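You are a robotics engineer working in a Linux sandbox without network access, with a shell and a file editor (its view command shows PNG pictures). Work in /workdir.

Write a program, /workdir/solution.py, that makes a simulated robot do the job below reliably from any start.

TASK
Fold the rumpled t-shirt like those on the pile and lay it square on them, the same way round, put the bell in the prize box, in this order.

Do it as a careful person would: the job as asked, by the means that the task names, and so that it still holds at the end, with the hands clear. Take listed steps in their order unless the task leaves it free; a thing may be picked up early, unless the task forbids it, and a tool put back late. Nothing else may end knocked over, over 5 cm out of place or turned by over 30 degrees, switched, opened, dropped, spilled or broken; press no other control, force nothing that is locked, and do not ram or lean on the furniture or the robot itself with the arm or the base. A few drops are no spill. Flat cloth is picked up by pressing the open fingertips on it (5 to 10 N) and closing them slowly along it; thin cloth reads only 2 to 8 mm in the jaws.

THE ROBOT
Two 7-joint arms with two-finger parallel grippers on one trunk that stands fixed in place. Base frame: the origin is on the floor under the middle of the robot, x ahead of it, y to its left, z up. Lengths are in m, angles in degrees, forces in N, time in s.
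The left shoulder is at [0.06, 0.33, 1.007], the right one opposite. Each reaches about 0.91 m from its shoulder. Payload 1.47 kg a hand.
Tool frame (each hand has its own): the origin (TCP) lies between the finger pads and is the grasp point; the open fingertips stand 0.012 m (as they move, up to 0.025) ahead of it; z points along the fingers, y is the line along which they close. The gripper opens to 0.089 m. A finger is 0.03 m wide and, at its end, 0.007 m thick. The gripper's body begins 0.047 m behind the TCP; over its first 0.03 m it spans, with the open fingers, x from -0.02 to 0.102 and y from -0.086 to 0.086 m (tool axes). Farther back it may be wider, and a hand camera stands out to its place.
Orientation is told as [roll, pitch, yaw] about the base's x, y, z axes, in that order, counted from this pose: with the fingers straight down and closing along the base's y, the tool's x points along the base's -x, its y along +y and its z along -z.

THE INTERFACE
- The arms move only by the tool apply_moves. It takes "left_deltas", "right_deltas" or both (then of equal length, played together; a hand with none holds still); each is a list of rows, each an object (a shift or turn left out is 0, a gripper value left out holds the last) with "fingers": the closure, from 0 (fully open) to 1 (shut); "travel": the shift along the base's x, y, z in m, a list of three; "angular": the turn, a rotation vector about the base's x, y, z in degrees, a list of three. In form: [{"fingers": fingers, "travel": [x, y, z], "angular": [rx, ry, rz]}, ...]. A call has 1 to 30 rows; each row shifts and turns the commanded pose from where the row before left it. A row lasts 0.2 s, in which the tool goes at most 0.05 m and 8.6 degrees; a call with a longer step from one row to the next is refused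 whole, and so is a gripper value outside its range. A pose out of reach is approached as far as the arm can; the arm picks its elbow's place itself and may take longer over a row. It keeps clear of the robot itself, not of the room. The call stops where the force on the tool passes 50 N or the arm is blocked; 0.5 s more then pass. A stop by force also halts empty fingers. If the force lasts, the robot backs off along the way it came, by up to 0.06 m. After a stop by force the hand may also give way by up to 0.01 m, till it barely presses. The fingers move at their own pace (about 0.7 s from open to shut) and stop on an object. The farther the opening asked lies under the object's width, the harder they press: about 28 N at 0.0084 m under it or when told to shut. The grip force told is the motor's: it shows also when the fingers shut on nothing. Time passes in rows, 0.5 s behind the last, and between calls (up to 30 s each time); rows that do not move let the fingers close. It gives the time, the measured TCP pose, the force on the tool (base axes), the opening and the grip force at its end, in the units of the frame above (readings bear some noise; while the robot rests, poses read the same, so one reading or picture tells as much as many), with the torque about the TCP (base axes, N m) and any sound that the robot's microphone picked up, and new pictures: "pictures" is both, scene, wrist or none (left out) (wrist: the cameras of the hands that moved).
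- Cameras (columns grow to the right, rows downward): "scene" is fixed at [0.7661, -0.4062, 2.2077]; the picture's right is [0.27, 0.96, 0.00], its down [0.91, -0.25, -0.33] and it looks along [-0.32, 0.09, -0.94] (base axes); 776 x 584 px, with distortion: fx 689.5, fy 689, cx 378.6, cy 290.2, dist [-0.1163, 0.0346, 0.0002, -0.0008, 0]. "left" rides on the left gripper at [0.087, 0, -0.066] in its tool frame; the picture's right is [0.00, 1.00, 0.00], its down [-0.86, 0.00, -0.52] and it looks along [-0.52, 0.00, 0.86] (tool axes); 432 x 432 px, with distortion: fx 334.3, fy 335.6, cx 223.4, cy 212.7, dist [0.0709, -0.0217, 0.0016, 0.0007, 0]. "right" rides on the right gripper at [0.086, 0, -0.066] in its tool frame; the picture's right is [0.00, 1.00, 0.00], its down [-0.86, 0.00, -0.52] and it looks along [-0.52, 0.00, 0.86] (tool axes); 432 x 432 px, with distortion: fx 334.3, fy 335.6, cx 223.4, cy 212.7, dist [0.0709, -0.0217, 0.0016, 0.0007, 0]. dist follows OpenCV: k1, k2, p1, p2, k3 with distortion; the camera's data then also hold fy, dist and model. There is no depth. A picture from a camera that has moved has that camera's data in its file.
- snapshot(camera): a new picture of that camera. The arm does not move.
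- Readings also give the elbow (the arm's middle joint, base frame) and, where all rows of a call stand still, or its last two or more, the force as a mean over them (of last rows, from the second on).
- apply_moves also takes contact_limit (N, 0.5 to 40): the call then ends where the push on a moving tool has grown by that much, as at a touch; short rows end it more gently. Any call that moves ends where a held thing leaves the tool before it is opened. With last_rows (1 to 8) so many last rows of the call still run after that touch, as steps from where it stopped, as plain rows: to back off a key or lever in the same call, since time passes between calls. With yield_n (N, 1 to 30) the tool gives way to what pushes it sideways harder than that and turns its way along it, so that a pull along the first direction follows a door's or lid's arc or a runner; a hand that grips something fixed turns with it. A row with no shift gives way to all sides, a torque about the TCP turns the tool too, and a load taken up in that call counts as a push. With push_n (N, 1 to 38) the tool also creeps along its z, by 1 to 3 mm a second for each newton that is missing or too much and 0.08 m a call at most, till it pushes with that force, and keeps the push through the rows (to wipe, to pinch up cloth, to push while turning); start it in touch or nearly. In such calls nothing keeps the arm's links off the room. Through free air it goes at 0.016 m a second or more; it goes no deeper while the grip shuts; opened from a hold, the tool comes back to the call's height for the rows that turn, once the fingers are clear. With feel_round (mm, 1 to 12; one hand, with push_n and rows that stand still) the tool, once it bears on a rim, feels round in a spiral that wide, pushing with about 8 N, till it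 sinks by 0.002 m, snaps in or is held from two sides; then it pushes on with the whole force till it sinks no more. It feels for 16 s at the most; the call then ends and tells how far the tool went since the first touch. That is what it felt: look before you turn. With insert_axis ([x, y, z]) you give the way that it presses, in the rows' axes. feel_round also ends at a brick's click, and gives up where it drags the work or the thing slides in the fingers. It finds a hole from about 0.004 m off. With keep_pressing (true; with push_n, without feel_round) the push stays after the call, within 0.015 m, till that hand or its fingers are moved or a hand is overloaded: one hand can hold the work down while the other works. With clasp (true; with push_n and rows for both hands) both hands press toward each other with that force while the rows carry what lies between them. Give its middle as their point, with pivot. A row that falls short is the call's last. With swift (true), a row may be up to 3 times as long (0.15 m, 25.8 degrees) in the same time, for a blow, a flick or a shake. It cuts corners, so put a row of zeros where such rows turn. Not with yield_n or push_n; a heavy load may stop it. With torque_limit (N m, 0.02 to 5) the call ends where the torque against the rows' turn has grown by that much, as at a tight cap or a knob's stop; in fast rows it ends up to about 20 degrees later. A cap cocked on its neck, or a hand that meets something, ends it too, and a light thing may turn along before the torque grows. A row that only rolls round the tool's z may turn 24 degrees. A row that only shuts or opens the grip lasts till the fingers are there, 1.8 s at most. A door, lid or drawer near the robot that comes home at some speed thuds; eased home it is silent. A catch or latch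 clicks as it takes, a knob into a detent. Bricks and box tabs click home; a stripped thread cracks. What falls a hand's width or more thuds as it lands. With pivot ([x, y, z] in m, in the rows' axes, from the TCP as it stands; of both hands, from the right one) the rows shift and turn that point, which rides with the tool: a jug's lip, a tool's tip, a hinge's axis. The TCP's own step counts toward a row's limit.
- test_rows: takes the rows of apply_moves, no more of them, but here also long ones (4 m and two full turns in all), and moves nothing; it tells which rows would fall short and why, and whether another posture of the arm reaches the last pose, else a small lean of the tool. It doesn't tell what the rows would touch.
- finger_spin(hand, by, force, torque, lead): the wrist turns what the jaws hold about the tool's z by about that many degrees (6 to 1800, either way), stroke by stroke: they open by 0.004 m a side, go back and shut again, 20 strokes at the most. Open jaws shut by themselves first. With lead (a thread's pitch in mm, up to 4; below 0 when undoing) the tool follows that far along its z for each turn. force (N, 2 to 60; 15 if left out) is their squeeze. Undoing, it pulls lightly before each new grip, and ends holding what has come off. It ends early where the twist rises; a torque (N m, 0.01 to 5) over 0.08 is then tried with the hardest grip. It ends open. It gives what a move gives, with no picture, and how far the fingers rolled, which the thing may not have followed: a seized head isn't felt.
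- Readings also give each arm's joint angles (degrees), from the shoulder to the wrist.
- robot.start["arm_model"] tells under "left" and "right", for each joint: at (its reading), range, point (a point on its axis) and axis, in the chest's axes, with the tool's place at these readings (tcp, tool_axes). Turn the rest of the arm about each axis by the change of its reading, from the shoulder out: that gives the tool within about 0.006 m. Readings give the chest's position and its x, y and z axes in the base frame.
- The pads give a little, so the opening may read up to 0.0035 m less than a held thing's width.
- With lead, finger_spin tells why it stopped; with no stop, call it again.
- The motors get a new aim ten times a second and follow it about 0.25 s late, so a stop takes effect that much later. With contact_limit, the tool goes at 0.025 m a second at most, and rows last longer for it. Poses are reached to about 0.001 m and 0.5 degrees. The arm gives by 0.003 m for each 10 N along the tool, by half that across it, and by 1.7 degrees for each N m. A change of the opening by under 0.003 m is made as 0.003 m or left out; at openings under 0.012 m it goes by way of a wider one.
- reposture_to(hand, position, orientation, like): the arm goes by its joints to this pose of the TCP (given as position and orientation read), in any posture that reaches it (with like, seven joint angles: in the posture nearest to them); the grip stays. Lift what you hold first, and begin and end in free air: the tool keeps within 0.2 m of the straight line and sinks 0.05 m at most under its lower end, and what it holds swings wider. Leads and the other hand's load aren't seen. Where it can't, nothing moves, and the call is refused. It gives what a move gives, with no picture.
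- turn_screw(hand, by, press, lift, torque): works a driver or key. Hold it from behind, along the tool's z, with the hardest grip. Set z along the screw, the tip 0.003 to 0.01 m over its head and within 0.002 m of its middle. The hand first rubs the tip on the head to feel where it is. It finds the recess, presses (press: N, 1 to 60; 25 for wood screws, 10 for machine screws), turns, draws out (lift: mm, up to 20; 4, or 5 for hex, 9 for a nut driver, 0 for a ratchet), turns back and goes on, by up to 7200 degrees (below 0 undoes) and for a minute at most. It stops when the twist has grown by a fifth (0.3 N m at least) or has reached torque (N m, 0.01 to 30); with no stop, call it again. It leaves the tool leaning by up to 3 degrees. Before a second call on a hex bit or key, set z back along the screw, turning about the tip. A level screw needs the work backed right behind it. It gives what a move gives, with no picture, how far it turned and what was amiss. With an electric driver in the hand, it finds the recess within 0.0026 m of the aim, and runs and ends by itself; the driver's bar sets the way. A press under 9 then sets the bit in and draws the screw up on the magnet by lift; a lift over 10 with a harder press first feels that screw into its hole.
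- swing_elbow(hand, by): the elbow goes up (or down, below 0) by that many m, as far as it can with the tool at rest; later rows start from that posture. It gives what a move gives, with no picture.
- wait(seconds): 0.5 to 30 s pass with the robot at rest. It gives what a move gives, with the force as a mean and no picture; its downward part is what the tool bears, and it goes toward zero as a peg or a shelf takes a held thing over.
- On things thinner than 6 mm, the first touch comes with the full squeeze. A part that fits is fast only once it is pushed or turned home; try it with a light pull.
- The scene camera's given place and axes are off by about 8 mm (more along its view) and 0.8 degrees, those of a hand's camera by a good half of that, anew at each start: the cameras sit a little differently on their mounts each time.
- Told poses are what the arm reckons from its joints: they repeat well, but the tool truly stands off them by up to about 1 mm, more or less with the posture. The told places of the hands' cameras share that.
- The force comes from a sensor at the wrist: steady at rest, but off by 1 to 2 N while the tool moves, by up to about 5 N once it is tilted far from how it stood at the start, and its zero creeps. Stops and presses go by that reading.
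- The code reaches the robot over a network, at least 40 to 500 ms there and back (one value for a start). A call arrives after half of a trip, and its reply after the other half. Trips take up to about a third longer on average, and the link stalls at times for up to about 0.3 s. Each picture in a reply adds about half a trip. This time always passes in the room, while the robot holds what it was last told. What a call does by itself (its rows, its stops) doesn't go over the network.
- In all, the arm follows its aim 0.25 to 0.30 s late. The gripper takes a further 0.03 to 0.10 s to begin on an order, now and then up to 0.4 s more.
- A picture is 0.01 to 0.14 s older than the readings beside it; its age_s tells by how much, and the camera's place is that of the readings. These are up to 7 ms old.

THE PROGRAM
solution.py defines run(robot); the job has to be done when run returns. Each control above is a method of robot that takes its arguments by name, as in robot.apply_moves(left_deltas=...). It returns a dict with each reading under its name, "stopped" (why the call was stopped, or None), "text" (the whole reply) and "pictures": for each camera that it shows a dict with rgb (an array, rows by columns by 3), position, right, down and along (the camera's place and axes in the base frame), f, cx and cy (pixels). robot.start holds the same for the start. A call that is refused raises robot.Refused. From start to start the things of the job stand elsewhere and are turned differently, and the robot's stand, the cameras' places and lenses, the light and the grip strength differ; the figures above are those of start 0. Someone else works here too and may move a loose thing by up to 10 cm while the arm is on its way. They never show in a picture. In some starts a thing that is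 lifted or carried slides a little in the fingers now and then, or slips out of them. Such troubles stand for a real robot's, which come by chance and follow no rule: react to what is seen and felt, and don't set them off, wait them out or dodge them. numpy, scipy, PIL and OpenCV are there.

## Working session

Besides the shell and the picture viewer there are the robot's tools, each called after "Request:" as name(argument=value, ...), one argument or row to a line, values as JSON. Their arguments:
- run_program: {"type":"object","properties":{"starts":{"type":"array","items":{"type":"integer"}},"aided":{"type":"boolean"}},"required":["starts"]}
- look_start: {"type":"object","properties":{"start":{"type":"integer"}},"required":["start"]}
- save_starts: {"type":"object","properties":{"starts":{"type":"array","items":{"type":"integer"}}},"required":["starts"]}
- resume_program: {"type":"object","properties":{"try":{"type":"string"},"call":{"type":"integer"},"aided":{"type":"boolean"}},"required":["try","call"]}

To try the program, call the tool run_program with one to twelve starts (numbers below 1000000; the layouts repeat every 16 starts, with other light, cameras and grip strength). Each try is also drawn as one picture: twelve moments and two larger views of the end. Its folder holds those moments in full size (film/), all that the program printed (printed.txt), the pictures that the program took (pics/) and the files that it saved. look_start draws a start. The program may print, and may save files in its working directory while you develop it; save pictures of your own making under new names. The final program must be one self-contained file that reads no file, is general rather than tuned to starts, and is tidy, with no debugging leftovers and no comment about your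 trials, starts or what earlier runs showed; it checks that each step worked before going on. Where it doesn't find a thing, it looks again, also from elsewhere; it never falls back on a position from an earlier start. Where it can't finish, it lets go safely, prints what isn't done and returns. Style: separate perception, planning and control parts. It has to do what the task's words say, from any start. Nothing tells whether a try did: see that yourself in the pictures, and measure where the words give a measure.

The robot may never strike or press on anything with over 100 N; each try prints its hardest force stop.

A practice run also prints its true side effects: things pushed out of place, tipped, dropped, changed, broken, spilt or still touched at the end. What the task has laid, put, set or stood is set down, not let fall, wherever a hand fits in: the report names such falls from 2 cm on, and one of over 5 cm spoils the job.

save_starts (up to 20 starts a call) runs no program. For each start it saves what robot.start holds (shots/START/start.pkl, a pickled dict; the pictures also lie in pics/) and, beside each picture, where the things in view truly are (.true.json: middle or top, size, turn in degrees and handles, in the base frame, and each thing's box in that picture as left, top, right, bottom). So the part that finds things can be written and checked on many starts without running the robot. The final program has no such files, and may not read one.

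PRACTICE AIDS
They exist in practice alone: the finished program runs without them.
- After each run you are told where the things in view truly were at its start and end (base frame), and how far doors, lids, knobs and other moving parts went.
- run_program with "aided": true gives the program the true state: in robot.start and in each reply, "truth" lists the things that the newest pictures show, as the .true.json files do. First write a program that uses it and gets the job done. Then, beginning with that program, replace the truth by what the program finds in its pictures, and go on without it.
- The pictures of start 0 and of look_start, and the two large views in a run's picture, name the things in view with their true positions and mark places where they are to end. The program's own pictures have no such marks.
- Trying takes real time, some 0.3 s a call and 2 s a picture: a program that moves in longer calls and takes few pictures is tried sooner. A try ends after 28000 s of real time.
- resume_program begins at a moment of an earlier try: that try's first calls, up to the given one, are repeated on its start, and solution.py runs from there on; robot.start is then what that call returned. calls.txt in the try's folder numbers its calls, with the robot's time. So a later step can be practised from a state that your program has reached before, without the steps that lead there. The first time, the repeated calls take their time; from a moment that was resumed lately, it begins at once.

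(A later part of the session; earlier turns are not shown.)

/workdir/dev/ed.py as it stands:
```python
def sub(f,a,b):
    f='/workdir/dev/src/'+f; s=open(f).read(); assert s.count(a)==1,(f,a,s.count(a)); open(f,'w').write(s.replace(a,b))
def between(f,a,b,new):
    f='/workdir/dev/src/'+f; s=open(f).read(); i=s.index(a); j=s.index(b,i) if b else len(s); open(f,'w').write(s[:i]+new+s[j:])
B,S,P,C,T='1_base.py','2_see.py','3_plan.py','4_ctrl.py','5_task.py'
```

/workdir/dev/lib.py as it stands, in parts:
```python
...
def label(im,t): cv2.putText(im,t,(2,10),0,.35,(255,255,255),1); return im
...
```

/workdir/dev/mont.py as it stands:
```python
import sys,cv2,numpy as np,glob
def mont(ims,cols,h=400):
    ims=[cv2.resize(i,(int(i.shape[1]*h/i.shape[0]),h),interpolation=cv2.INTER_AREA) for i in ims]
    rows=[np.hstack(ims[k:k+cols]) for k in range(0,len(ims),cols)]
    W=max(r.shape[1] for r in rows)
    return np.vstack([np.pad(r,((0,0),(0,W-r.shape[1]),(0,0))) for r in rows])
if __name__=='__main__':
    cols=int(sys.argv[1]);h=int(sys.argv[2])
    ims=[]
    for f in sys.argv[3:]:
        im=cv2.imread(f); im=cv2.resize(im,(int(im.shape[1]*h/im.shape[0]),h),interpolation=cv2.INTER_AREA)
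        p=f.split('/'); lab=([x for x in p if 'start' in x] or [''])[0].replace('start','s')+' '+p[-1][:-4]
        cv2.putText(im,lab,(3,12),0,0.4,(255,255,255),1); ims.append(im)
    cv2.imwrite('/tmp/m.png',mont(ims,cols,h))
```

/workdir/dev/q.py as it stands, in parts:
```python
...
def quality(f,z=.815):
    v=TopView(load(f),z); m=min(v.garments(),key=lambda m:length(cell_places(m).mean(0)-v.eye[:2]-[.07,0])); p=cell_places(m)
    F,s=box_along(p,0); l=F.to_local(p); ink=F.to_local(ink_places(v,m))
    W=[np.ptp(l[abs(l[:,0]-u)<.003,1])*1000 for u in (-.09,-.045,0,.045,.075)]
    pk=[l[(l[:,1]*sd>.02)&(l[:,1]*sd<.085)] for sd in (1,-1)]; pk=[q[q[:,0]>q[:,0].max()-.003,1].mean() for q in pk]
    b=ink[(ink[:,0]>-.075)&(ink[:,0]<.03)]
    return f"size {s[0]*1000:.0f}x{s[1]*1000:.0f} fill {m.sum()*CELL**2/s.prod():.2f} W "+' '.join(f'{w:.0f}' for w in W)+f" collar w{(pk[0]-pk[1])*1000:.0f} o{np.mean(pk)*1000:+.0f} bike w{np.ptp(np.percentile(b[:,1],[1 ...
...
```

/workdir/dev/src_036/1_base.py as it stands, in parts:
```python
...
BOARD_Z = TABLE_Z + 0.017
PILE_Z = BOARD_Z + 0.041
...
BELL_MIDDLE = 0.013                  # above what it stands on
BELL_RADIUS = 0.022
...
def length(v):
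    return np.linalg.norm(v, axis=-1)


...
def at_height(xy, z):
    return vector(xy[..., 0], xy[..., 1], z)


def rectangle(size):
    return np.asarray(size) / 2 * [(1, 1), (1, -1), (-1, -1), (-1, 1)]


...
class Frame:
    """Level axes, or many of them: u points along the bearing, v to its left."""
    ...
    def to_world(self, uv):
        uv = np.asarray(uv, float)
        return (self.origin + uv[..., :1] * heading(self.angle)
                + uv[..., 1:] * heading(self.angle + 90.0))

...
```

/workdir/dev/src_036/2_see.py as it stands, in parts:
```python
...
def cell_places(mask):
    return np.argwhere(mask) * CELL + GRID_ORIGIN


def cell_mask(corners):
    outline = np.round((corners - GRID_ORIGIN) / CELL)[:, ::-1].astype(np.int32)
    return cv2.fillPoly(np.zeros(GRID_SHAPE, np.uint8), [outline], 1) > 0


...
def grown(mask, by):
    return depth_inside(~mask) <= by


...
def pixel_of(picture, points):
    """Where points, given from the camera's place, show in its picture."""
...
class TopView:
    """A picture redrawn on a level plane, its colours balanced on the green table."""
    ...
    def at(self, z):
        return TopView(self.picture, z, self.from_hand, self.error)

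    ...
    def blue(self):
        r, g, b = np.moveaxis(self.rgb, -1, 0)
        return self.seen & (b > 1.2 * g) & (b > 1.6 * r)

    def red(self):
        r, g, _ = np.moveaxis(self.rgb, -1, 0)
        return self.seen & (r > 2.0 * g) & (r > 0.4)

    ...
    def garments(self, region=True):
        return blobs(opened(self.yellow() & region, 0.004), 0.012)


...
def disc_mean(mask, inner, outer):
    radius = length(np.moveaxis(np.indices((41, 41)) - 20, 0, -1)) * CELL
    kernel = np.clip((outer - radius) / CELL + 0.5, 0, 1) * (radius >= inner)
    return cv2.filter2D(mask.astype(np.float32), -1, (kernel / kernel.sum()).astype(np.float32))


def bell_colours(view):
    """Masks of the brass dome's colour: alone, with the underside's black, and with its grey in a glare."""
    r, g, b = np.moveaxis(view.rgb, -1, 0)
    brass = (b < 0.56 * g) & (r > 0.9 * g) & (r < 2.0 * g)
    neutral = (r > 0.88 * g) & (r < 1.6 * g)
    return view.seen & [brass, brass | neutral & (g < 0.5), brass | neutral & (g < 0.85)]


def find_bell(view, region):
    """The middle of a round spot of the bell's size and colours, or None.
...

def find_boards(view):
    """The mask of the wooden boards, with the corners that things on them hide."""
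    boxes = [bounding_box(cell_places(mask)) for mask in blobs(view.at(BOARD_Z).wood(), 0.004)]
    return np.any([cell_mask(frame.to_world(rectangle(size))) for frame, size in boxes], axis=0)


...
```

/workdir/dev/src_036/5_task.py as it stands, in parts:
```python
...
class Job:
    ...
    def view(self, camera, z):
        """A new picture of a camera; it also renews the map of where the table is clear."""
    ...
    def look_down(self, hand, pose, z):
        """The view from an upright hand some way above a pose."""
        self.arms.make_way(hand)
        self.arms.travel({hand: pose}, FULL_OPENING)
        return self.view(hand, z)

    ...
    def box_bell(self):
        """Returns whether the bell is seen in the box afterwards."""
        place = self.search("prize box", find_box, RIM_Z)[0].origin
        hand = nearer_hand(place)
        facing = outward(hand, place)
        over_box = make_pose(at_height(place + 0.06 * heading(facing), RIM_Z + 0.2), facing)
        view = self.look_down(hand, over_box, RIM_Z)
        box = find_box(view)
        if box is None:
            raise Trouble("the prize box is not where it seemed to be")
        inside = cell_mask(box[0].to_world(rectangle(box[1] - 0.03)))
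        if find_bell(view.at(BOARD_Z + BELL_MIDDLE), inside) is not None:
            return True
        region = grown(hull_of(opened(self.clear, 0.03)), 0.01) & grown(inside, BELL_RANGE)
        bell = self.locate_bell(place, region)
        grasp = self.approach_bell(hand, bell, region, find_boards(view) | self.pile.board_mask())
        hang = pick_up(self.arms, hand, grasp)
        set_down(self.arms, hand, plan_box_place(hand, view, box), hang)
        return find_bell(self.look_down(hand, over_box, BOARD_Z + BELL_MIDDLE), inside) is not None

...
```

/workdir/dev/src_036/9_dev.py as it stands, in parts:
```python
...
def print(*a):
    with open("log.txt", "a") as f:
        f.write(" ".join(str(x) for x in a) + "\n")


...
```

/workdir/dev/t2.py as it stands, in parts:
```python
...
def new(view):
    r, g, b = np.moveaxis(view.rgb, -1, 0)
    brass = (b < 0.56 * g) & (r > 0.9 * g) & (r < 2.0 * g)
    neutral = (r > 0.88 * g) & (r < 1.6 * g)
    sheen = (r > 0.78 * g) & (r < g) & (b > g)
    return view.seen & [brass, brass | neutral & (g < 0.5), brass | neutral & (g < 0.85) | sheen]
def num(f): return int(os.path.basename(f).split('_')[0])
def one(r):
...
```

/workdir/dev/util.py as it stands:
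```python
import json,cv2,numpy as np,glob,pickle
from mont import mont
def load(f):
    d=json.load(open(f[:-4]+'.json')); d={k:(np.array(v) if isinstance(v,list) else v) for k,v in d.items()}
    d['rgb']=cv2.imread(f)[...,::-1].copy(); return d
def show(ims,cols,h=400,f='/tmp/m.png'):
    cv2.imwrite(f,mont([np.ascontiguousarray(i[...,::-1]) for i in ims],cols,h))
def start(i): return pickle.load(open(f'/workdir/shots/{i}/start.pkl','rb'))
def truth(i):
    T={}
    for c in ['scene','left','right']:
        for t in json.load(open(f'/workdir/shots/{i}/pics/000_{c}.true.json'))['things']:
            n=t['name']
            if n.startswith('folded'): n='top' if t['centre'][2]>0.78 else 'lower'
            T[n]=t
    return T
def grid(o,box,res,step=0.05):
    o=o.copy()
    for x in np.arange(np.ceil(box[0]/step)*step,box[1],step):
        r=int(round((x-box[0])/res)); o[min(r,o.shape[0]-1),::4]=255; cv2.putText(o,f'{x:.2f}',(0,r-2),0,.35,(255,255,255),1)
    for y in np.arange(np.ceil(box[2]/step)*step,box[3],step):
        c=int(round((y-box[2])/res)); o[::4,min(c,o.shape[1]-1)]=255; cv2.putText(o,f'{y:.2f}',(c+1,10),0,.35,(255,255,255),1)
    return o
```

View /tmp/m.png

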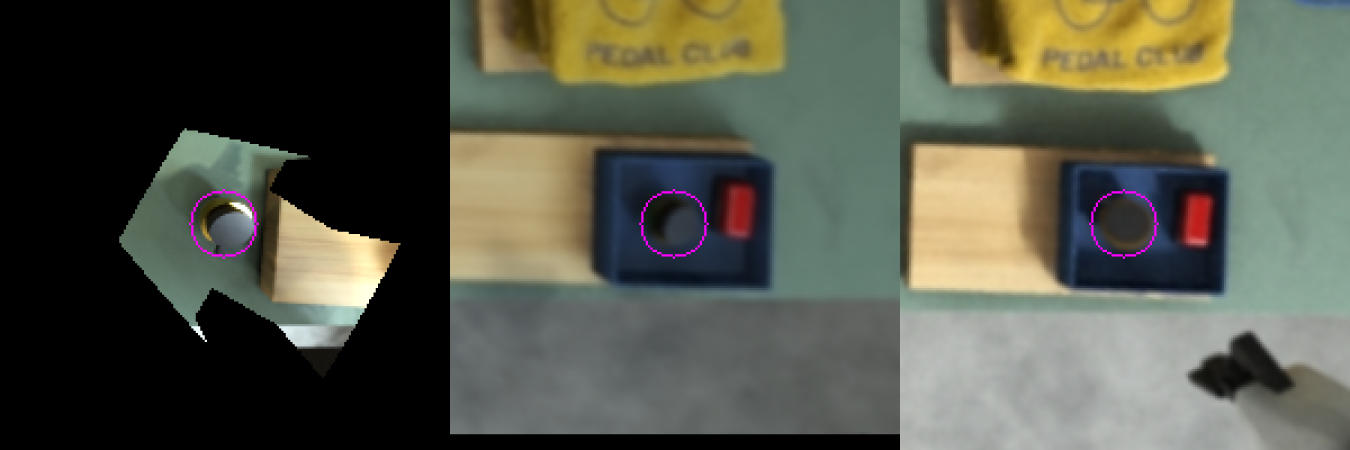

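```bash
cd /workdir/dev; cat > e.py <<'E'
exec(open('/workdir/dev/ed.py').read())
sub(S,'''    return view.seen & [brass, brass | neutral & (g < 0.5), brass | neutral & (g < 0.85)]
''','''    sheen = (r > 0.78 * g) & (r < g) & (b > g)
    return view.seen & [brass, brass | neutral & (g < 0.5), brass | neutral & (g < 0.85) | sheen]
''')
sub(S,'''def find_boards(view):''','''def bell_is_in_box(view, inside):
    """Whether a spot of the bell's size has neither the box's blue nor the red of the prize already there."""
    foreign = view.seen & ~view.blue() & ~grown(view.red(), 0.004) & grown(inside, 0.005)
    return disc_mean(foreign, 0, BELL_RADIUS).max() > 0.6


def find_boards(view):''')
sub(T,"if find_bell(view.at(BOARD_Z + BELL_MIDDLE), inside) is not None:","if bell_is_in_box(view.at(BOARD_Z + BELL_MIDDLE), inside):")
sub(T,"return find_bell(self.look_down(hand, over_box, BOARD_Z + BELL_MIDDLE), inside) is not None","return bell_is_in_box(self.look_down(hand, over_box, BOARD_Z + BELL_MIDDLE), inside)")
E
python3 e.py; cat > t4.py <<'E'
exec(open('/workdir/dev/lib.py').read())
import pickle
from multiprocessing import Pool
R=[r for r in pickle.load(open('/tmp/inbox.pkl','rb')) if r]
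def one(e):
    f,o,a,s=e; view=TopView(load(f),BOARD_Z+BELL_MIDDLE); inside=cell_mask(Frame(o,a).to_world(rectangle(s-.03)))
    foreign = view.seen & ~view.blue() & ~grown(view.red(), 0.004) & grown(inside, 0.005)
    return disc_mean(foreign, 0, BELL_RADIUS).max()
if __name__=='__main__':
    P=Pool(2)
    print('empty',np.sort(P.map(one,[r[0] for r in R])).round(2)[-15:]); print('full',np.sort(P.map(one,[r[-1] for r in R])).round(2)[:15])
E
python3 t4.py
cat > fq.py <<'E'
# fq.py RUN: last pile-inspection picture of each final-build try, measured
import sys
run=sys.argv[1]; __name__='x'
exec(open('/workdir/dev/q.py').read())
import json
from mont import mont
def num(f): return int(os.path.basename(f).split('_')[0])
ims=[]
for d in sorted(glob.glob(f'/workdir/runs/{run}_*'),key=lambda d:int(d.split('start')[1])):
    P=sorted(glob.glob(d+'/pics/*.png'),key=num)
    k=[i for i,f in enumerate(P) if 'scene' not in f and num(f)>0 and abs(json.load(open(f[:-4]+'.json'))['position'][2]-1.083)<.006][0]
    f=[f for f in P[:k] if 'scene' not in f][-1]
    f0=[f for f in P if num(f)>0 and 'scene' not in f][1]
    v0=TopView(load(f0),PILE_Z); 
    print(d.split('start')[1],os.path.basename(f),quality(f),'| t',open(d+'/calls.txt').read().split('\n')[-2])
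    v=TopView(load(f),.815); m=min(v.garments(),key=lambda m:length(cell_places(m).mean(0)-v.eye[:2]-[.07,0]))
    raw=load(f); c=pixel_of(raw,at_height(cell_places(m).mean(0)[None],.815)-raw['position'])[0].astype(int)
    im=np.pad(np.asarray(raw['rgb'],np.uint8),((120,120),(120,120),(0,0)))[c[1]:c[1]+240,c[0]:c[0]+240]
    ims.append(label(cv2.resize(im,(440,440),interpolation=cv2.INTER_CUBIC),d.split('start')[1]))
cv2.imwrite('/tmp/m.png',mont(ims,4,440)[...,::-1])
E
python3 fq.py 036
```

```text
empty [0.07 0.07 0.07 0.07 0.07 0.07 0.08 0.09 0.09 0.1  0.11 0.12 0.13 0.13 0.14]
full [0.04 0.05 0.87 0.94 0.95 0.96 0.97 0.98 0.98 0.98 0.99 0.99 0.99 0.99 0.99]Traceback (most recent call last):
  File "/workdir/dev/fq.py", line 20, in <module>
    cv2.imwrite('/tmp/m.png',mont(ims,4,440)[...,::-1])
                             ~~~~^^^^^^^^^^^
  File "/workdir/dev/mont.py", line 5, in mont
    W=max(r.shape[1] for r in rows)
ValueError: max() iterable argument is empty
```

View /tmp/m.png

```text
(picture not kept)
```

```bash
cd /workdir/dev; sed -i 's/^run=sys.argv/RUN=sys.argv/; s/{run}_/{RUN}_/' fq.py; python3 fq.py 036; grep -n "def overhang" -A45 src/2_see.py
```

```text
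128 163_right.png size 244x220 fill 0.91 W 192 202 212 216 218 collar w108 o-1 bike w122 o+0 | t 155 376.0 s apply_moves
129 168_right.png size 251x215 fill 0.90 W 198 198 202 210 210 collar w109 o-20 bike w122 o-5 | t 157 450.8 s apply_moves
131 178_right.png size 246x232 fill 0.83 W 187 201 213 223 231 collar w109 o-2 bike w120 o+2 | t 169 404.9 s apply_moves
132 156_right.png size 245x214 fill 0.90 W 190 197 211 212 213 collar w111 o+6 bike w122 o+10 | t 148 418.9 s apply_moves
133 174_right.png size 241x217 fill 0.89 W 194 202 208 210 212 collar w74 o+9 bike w107 o-2 | t 164 402.1 s apply_moves
134 167_right.png size 252x224 fill 0.90 W 204 206 214 220 224 collar w115 o+11 bike w126 o+1 | t 158 398.2 s apply_moves
135 181_right.png size 244x227 fill 0.88 W 190 198 210 216 224 collar w141 o+5 bike w118 o-5 | t 171 422.8 s apply_moves
136 178_right.png size 260x221 fill 0.88 W 196 204 211 215 221 collar w110 o-13 bike w124 o-1 | t 168 431.6 s apply_moves
139 167_right.png size 246x214 fill 0.89 W 186 190 202 208 212 collar w121 o-8 bike w120 o-3 | t 176 406.4 s apply_moves
141 173_right.png size 248x227 fill 0.85 W 189 196 208 219 225 collar w136 o+12 bike w121 o-2 | t 164 416.4 s reposture_to
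142 165_right.png size 252x214 fill 0.86 W 190 196 204 210 212 collar w133 o+12 bike w118 o-4 | t 156 393.2 s apply_moves
143 155_right.png size 251x220 fill 0.87 W 188 196 206 216 218 collar w106 o-8 bike w120 o-1 | t 254 577.2 s apply_moves
221:def overhang(view, pile):
222-    """How far cloth reaches past the pile's edges, as [[near, right], [far, left]]."""
223-    return np.abs(extent(pile.frame, garment_near(view, pile.frame.origin))) - pile.size / 2
224-
225-
226-def lies_square(view, pile):
227-    """Whether the pile has kept its size and edges, with nothing sticking out and a print in its place on top."""
228-    mask = garment_near(view, pile.frame.origin)
229-    bulk, ink = opened(mask, 0.025), pile.frame.to_local(ink_places(view, mask))
230-    if not bulk.any() or len(ink) < 150:
231-        return False
232-    beyond = overhang(view, pile)
233-    sticking_out = np.abs(extent(pile.frame, mask) - extent(pile.frame, bulk)).max()
234-    print_off = np.abs(print_place(ink) - (pile.print_top, 0.0)).max()
235-    print("VERDICT beyond", (beyond * 1000).round().astype(int).tolist(), "out", round(sticking_out * 1000), "ink", len(ink), round(print_off * 1000))  # DEV
236-    return beyond.max() < 0.02 and beyond.sum(axis=0).max() < 0.025 and sticking_out < 0.015 and print_off < 0.025
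237-
238-
239-class Room:
240-    """Maps of how far each place lies inside the free table, and how far from the things on it."""
241-
242-    def __init__(self, free):
243-        self.free = free
244-        self.for_cloth = signed_depth(free)
245-        self.for_hands = signed_depth(free | (depth_inside(hull_of(free)) < 0.02))
246-
247-
248-def pattern_points(folded, spacing=0.008):
249-    """Points that cover the flat shirt with the given sides (+1, -1) folded under."""
250-    outline = (SHIRT_OUTLINE * 1000).astype(np.float32)
251-    grid = itertools.product(np.arange(spacing / 2, 0.5, spacing), np.arange(-31.5, 32) * spacing)
252-    return np.array([(u, v) for u, v in grid if all(side * v < STRIP_WIDTH / 2 for side in folded)
253-                     and cv2.pointPolygonTest(outline, (u * 1000, v * 1000), False) > 0]), spacing ** 2
254-
255-
256-class Shirt:
257-    """The loose shirt as it lies, and the flat pattern that fits it best.
258-
259-    Its frame starts in the middle of the hem, with u toward the collar.
260-    """
261-    PRINT_MIDDLE = (0.3, 0.0)
262-
263-    def __init__(self, view, mask):
264-        self.mask, self.points = mask, cell_places(mask)
265-        self.middle, self.area = self.points.mean(axis=0), len(self.points) * CELL ** 2
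266-        self.whole = bool(view.seen[grown(mask, 0.006)].all())
```

View /tmp/m.png

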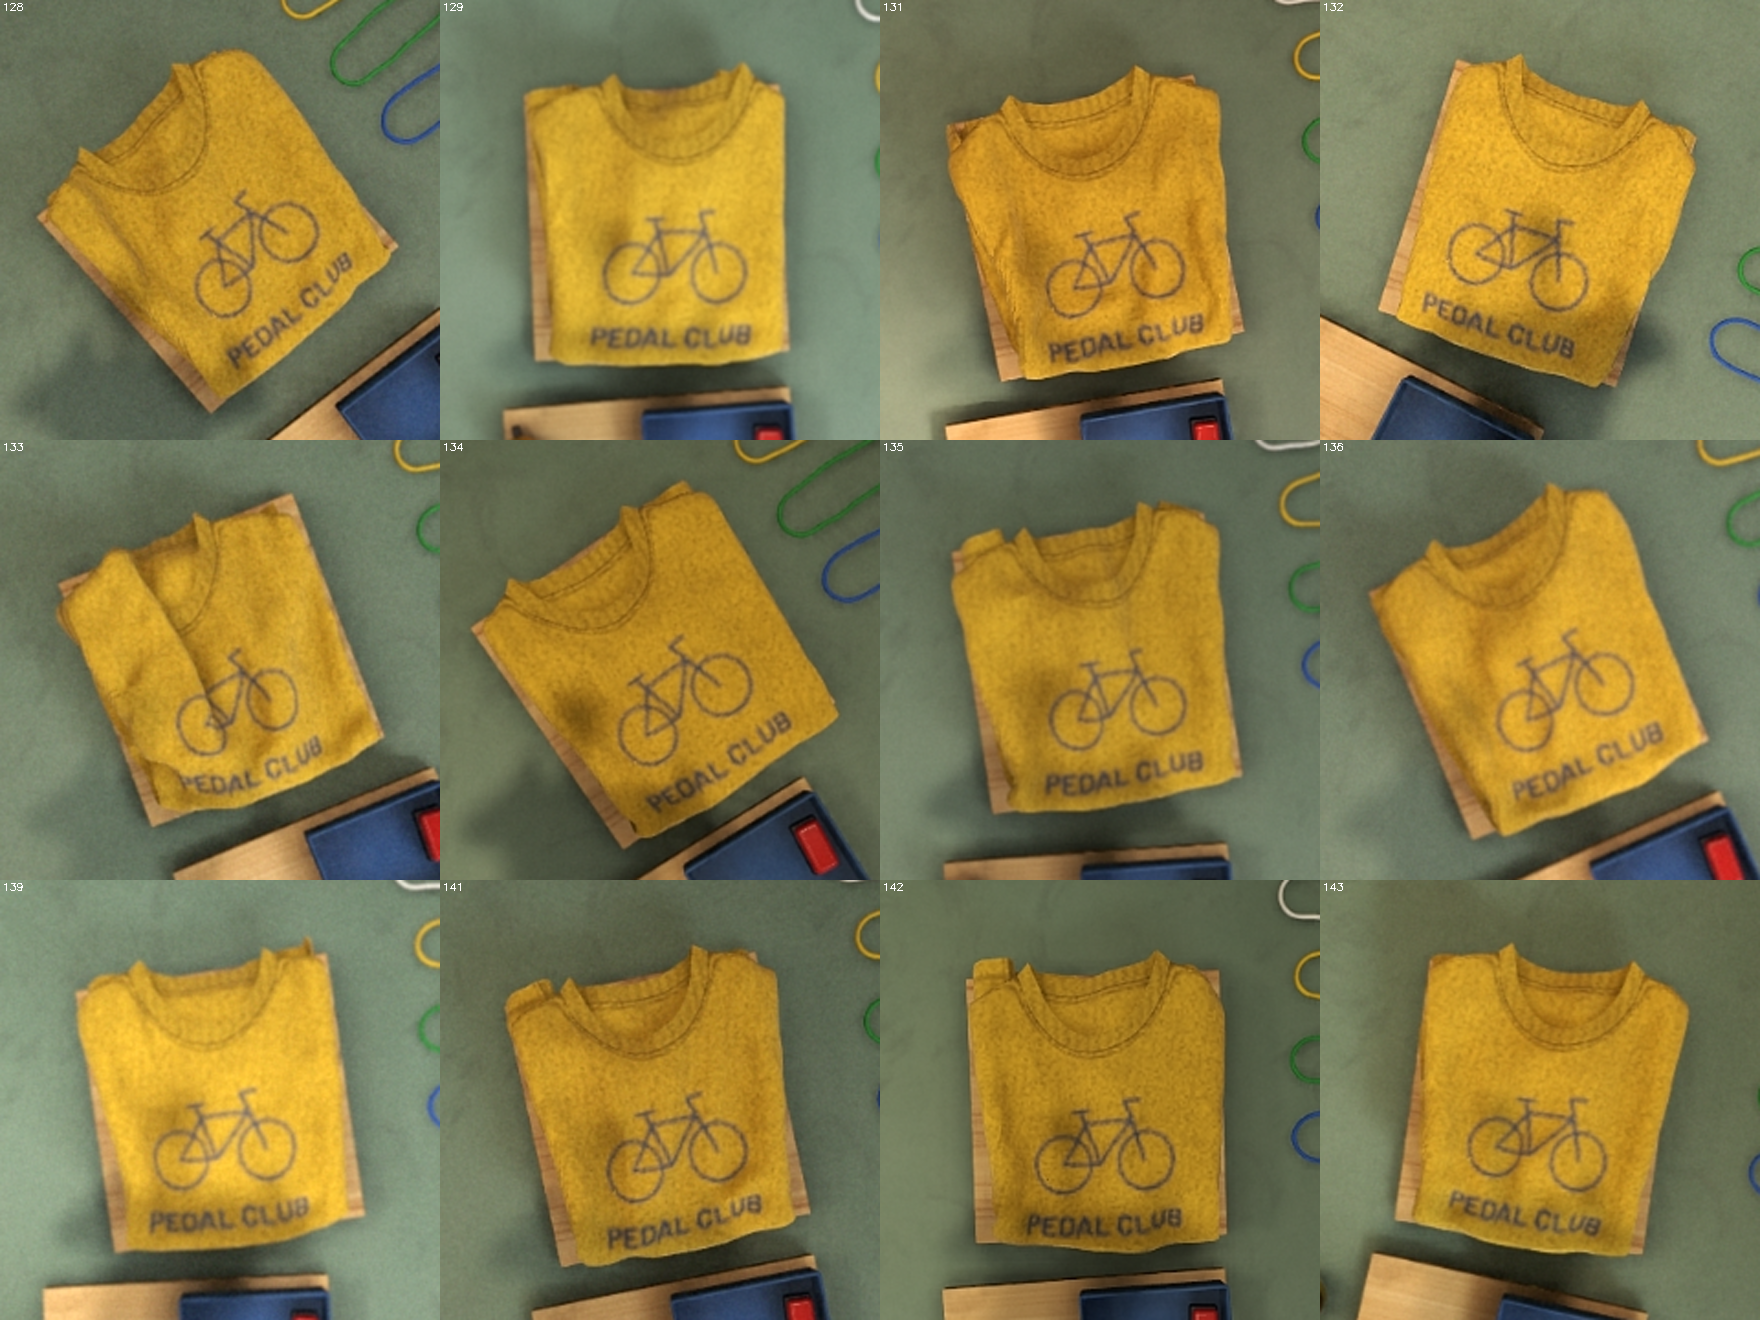

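```bash
cd /workdir/runs/036_start133; cat printed.txt; ls pics/*.png | tr '\n' ' '; python3 /workdir/dev/mont.py 4 432 $(ls pics/*t.png | grep -v 000_ | sed -n 5,20p)
```

```text
The left arm keeps its posture: a move was refused (it found no way there; nothing moved).
pics/000_left.png pics/000_right.png pics/000_scene.png pics/006_scene.png pics/008_right.png pics/010_right.png pics/011_right.png pics/014_scene.png pics/016_left.png pics/019_left.png pics/021_left.png pics/037_right.png pics/058_right.png pics/078_right.png pics/100_left.png pics/118_right.png pics/134_right.png pics/136_right.png pics/143_right.png pics/145_right.png pics/161_right.png pics/168_right.png pics/174_right.png pics/177_scene.png pics/179_right.png pics/181_right.png pics/183_right.png pics/185_right.png pics/188_right.png pics/199_right.png 
```

View /tmp/m.png

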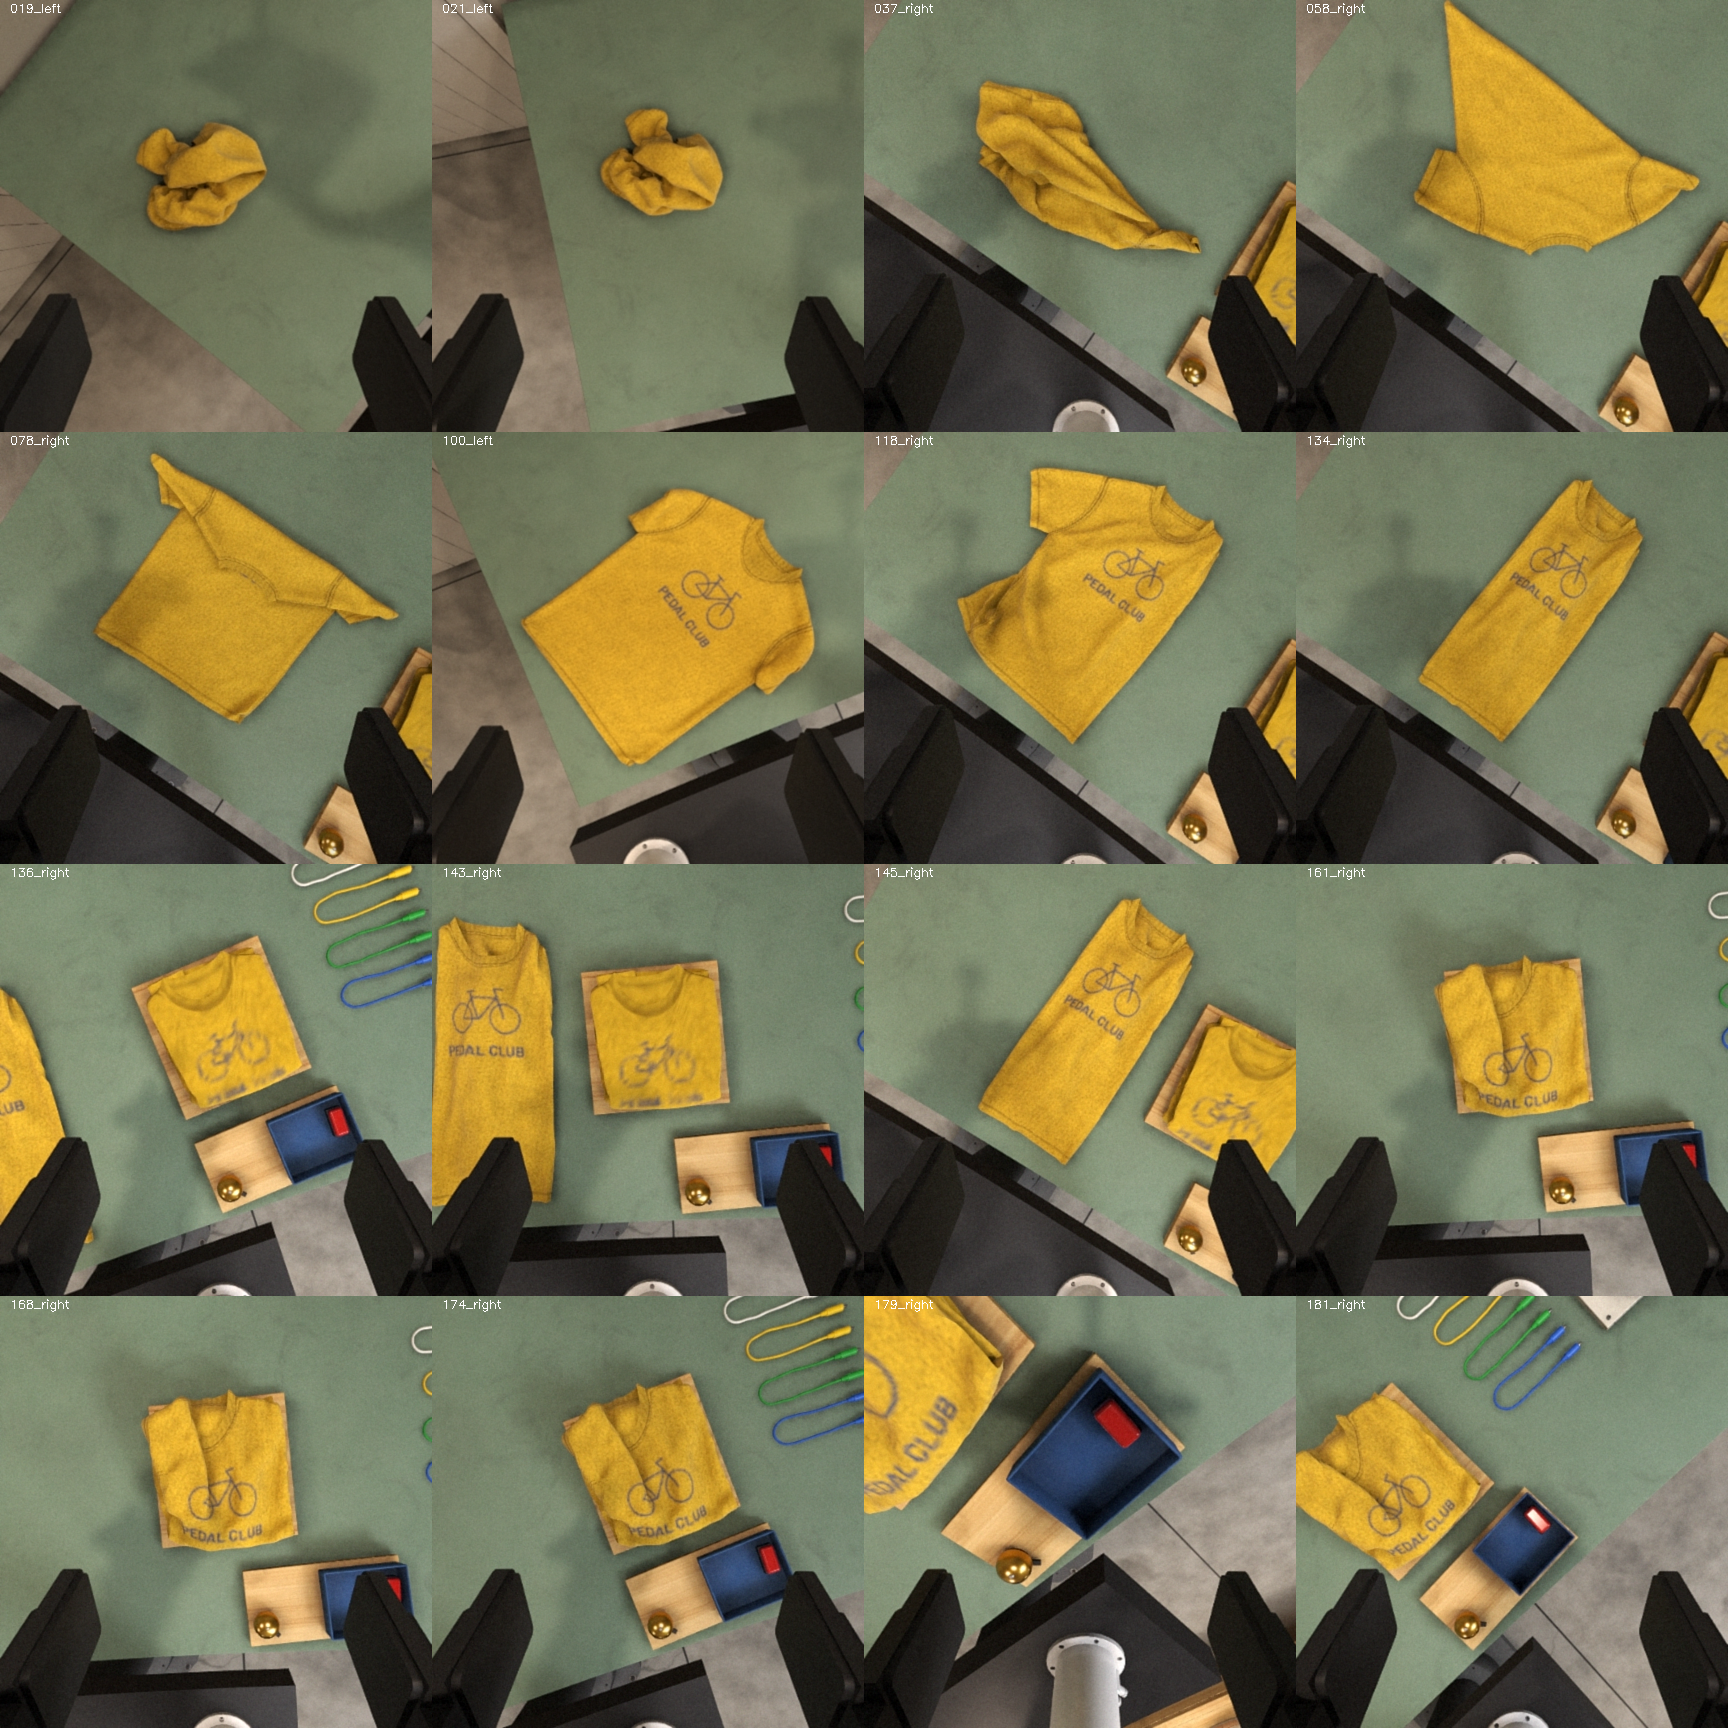

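```bash
cd /workdir/dev; sed -n 135,362p src/2_see.py
```

```text
def camera_error(views, place):
    """How far a hand's camera is off, along its picture's right and down.

    The views look straight down from one point, turned against each other: the
    error turns with the camera, while the garment at the place stays put.
    """
    middles = [hull_places(garment_near(view, place)).mean(axis=0) for view in views]
    axes = [np.array([view.picture["right"][:2], view.picture["down"][:2]]).T for view in views]
    error = np.linalg.solve(axes[0] - axes[1], middles[0] - middles[1])
    return error if length(error) < 0.025 else np.zeros(2)


def hull_of(mask):
    hull = cv2.convexHull(cv2.findNonZero(mask.astype(np.uint8)))
    return cv2.fillConvexPoly(np.zeros(mask.shape, np.uint8), hull, 1) > 0


def hull_places(mask):
    return cell_places(hull_of(mask))


def garment_near(view, place, within=0.15):
    found = [(length(cell_places(mask) - place).min(), i, mask) for i, mask in enumerate(view.garments())]
    if not found or min(found)[0] > within:
        raise Trouble("no shirt is in view where one was expected")
    return min(found)[2]


def ink_places(view, mask):
    """Where the print on a shirt's front shows: it is both darker and bluer than the cloth round it."""
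    r, g, b = np.moveaxis(view.rgb, -1, 0)
    cloth = cv2.medianBlur(cv2.convertScaleAbs(view.rgb, alpha=100), 35) / 100 + 1e-3
    cloth_r, cloth_g, cloth_b = np.moveaxis(cloth, -1, 0)
    inked = (b / g > cloth_b / cloth_g + 0.1) & (r < 0.97 * cloth_r) & (b > 0.9 * cloth_b)
    return cell_places(inked & (depth_inside(mask) > 0.012))


def print_place(ink):
    """The u of the print's upper edge and the v of its middle."""
    least, most = np.percentile(ink, (3, 97), axis=0)
    return np.array([most[0], (least[1] + most[1]) / 2])


@dataclass
class Pile:
    """The folded shirts and their board; u points toward the collars."""
    frame: Frame
    size: np.ndarray
    board: Frame
    board_size: np.ndarray
    print_top: float                 # its u

    def board_mask(self):
        return cell_mask(self.board.to_world(rectangle(self.board_size)))


def box_along(points, toward):
    """The bounding box, with u along whichever of its axes lies nearest to a bearing."""
    frame, size = bounding_box(points)
    quarters = int(round(wrap(toward - frame.angle) / 90))
    return Frame(frame.origin, wrap(frame.angle + 90 * quarters)), np.roll(size, quarters)


def extent(frame, mask):
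    """The least and the greatest (u, v) of a mask."""
    local = frame.to_local(cell_places(mask))
    return np.array([local.min(axis=0), local.max(axis=0)])


def find_pile(view, place):
    top = view.at(PILE_Z - 0.012)
    mask = hull_of(garment_near(top, place))
    points, ink = cell_places(mask), ink_places(top, mask)
    if len(ink) < 50:
        raise Trouble("the print on the pile is not to be seen")
    labels, _ = ndimage.label(opened(mask | view.at(BOARD_Z).warm() & grown(mask, 0.04), 0.03))
    base = labels == np.bincount(labels[mask]).argmax()
    board, board_size = box_along(cell_places(base), bearing(points.mean(axis=0) - ink.mean(axis=0)))
    least, most = extent(board, mask)
    if (board_size - (most - least)).max() > 0.06:
        raise Trouble("the pile's board cannot be told from what lies beside it")
    frame = Frame(board.to_world((least + most) / 2), board.angle)
    return Pile(frame, most - least, board, board_size, print_place(frame.to_local(ink))[0])


def overhang(view, pile):
    """How far cloth reaches past the pile's edges, as [[near, right], [far, left]]."""
    return np.abs(extent(pile.frame, garment_near(view, pile.frame.origin))) - pile.size / 2


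def lies_square(view, pile):
    """Whether the pile has kept its size and edges, with nothing sticking out and a print in its place on top."""
    mask = garment_near(view, pile.frame.origin)
    bulk, ink = opened(mask, 0.025), pile.frame.to_local(ink_places(view, mask))
    if not bulk.any() or len(ink) < 150:
        return False
    beyond = overhang(view, pile)
    sticking_out = np.abs(extent(pile.frame, mask) - extent(pile.frame, bulk)).max()
    print_off = np.abs(print_place(ink) - (pile.print_top, 0.0)).max()
    print("VERDICT beyond", (beyond * 1000).round().astype(int).tolist(), "out", round(sticking_out * 1000), "ink", len(ink), round(print_off * 1000))  # DEV
    return beyond.max() < 0.02 and beyond.sum(axis=0).max() < 0.025 and sticking_out < 0.015 and print_off < 0.025


class Room:
    """Maps of how far each place lies inside the free table, and how far from the things on it."""

    def __init__(self, free):
        self.free = free
        self.for_cloth = signed_depth(free)
        self.for_hands = signed_depth(free | (depth_inside(hull_of(free)) < 0.02))


def pattern_points(folded, spacing=0.008):
    """Points that cover the flat shirt with the given sides (+1, -1) folded under."""
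    outline = (SHIRT_OUTLINE * 1000).astype(np.float32)
    grid = itertools.product(np.arange(spacing / 2, 0.5, spacing), np.arange(-31.5, 32) * spacing)
    return np.array([(u, v) for u, v in grid if all(side * v < STRIP_WIDTH / 2 for side in folded)
                     and cv2.pointPolygonTest(outline, (u * 1000, v * 1000), False) > 0]), spacing ** 2


class Shirt:
    """The loose shirt as it lies, and the flat pattern that fits it best.

    Its frame starts in the middle of the hem, with u toward the collar.
    """
    PRINT_MIDDLE = (0.3, 0.0)

    def __init__(self, view, mask):
        self.mask, self.points = mask, cell_places(mask)
        self.middle, self.area = self.points.mean(axis=0), len(self.points) * CELL ** 2
        self.whole = bool(view.seen[grown(mask, 0.006)].all())
        self.depth, self.ink = signed_depth(mask), ink_places(view, mask)
        self.match, self.folded, self.frame = max(map(self.fit, [(), (1,), (-1,), (1, -1)]), key=lambda f: f[0])
        self.local = self.frame.to_local(self.points)
        on_chest = length(self.frame.to_local(self.ink) - self.PRINT_MIDDLE) < 0.09
        self.face_up = on_chest.sum() > 150
        self.hull = cv2.convexHull((self.points * 1000).astype(np.float32))[:, 0].astype(float) / 1000
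        self.hem = self.find_hem()

    def fit(self, folded):
        pattern, point_area = pattern_points(folded)
        centre = pattern.mean(axis=0)
        both = len(pattern) * point_area + self.area

        def frame_of(guess):
            return Frame(Frame(self.middle + guess[:2] / 200, guess[2]).to_world(-centre), guess[2])

        def overlap(guess):
            inside = np.clip(sample(self.depth, frame_of(guess).to_world(pattern)) / 0.012 + 0.5, 0, 1)
            return inside.sum() * point_area / (both - inside.sum() * point_area)

        def print_off(guess):
            if len(self.ink) < 150:
                return 0.0
            return length(frame_of(guess).to_world(self.PRINT_MIDDLE) - np.median(self.ink, axis=0))

        first = max(vector(0, 0, np.arange(-180, 180, 6)), key=lambda g: overlap(g) - 0.5 * print_off(g))
        best = optimize.minimize(lambda g: -overlap(g), first, method="Nelder-Mead",
                                 options={"initial_simplex": first + 2 * np.eye(4, 3), "xatol": 0.1})
        return -best.fun, folded, frame_of(best.x)

    def straying(self, corners):
        """How far a line through these places strays from the outline."""
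        return np.abs(sample(self.depth, np.linspace(corners[:-1], corners[1:], 12))).max()

    def find_hem(self):
        """The hem's left and right corner if the lower body lies flat, else None."""
        def misfit(corners):
            up = 0.14 * heading(bearing(corners[1] - corners[0]) + 90)
            return self.straying(np.array([corners[0] + up, *corners, corners[1] + up]))

        pairs = [pair for pair in itertools.permutations(self.hull, 2) if 0.3 < length(pair[1] - pair[0]) < 0.38]
        best = min(pairs, key=misfit, default=None)
        return np.array(best) if best and misfit(best) < 0.025 else None

    def lies_flat(self):
        top_edge = self.frame.to_world(SHIRT_OUTLINE[SHIRT_OUTLINE[:, 0] > 0.4])
        return not self.folded and self.match > 0.85 and self.hem is not None and self.straying(top_edge) < 0.03

    def is_even_strip(self):
        """Whether the side folds run as planned, with the collar between them.

        The tip of a sleeve may show beside them: it swings inward when the strip is lifted.
        """
        heights = np.linspace(0.03, 0.41, 20)
        edges = ndimage.median_filter([self.edge(side, heights) for side in (1, -1)], (1, 5), mode="nearest")
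        half_widths = np.interp(heights, (0.0, 0.45), STRIP_WIDTHS / 2)
        print("   strip", (1000 * (np.abs(edges) - half_widths)[:, ::3]).round().tolist(), round(self.collar_v(), 3), np.ptp(self.local[:, 0]).round(3))  # DEV
        return np.abs(np.abs(edges) - half_widths).max() < 0.018 and abs(self.collar_v()) < 0.018

    def ends_at(self, v):
        """The u of the hem and of the top edge on a line along the shirt."""
        u = self.local[np.abs(self.local[:, 1] - v) < 0.003, 0]
        return (u.min(), u.max()) if len(u) else (0.0, 0.0)

    def edge(self, side, heights):
        """The v of a side's edge at these u."""
        return [side * (side * self.local[np.abs(self.local[:, 0] - u) < 0.003, 1]).max(initial=0) for u in heights]

    def side_line(self, side, first, last):
        """The v of a side's edge as a linear function of u, fitted between two heights."""
        heights = np.linspace(first, last, 20)
        return np.poly1d(np.polyfit(heights, self.edge(side, heights), 1))

    def collar_v(self):
        """The middle of the collar, from the notch that it makes in the top edge."""
        across = np.linspace(-0.078, 0.078, 40)
        notch = np.interp(np.abs(across), SHIRT_HALF[:3:-1, 1], SHIRT_HALF[:3:-1, 0])
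        places = np.arange(-0.12, 0.12, 0.002)
        top = [self.ends_at(v)[1] for v in places]

        def misfit(shift):
            rest = np.interp(across + shift, places, top) - notch
            return np.abs(rest - np.polyval(np.polyfit(across, rest, 1), across)).mean()

        return min(np.linspace(-0.04, 0.04, 81), key=misfit)

    def corners(self, count):
        """So many points of the outline, as far from each other as can be."""
        sets = np.array(list(itertools.combinations(self.hull, count)))
        return sets[length(sets - np.roll(sets, 1, axis=1)).prod(axis=1).argmax()]

    def sleeve_tips(self):
        """The tips of the sleeves if the shirt lies doubled along a diagonal, else None.

        That fold is straight, whereas the shoulders bulge out between the sleeves.
        """
```

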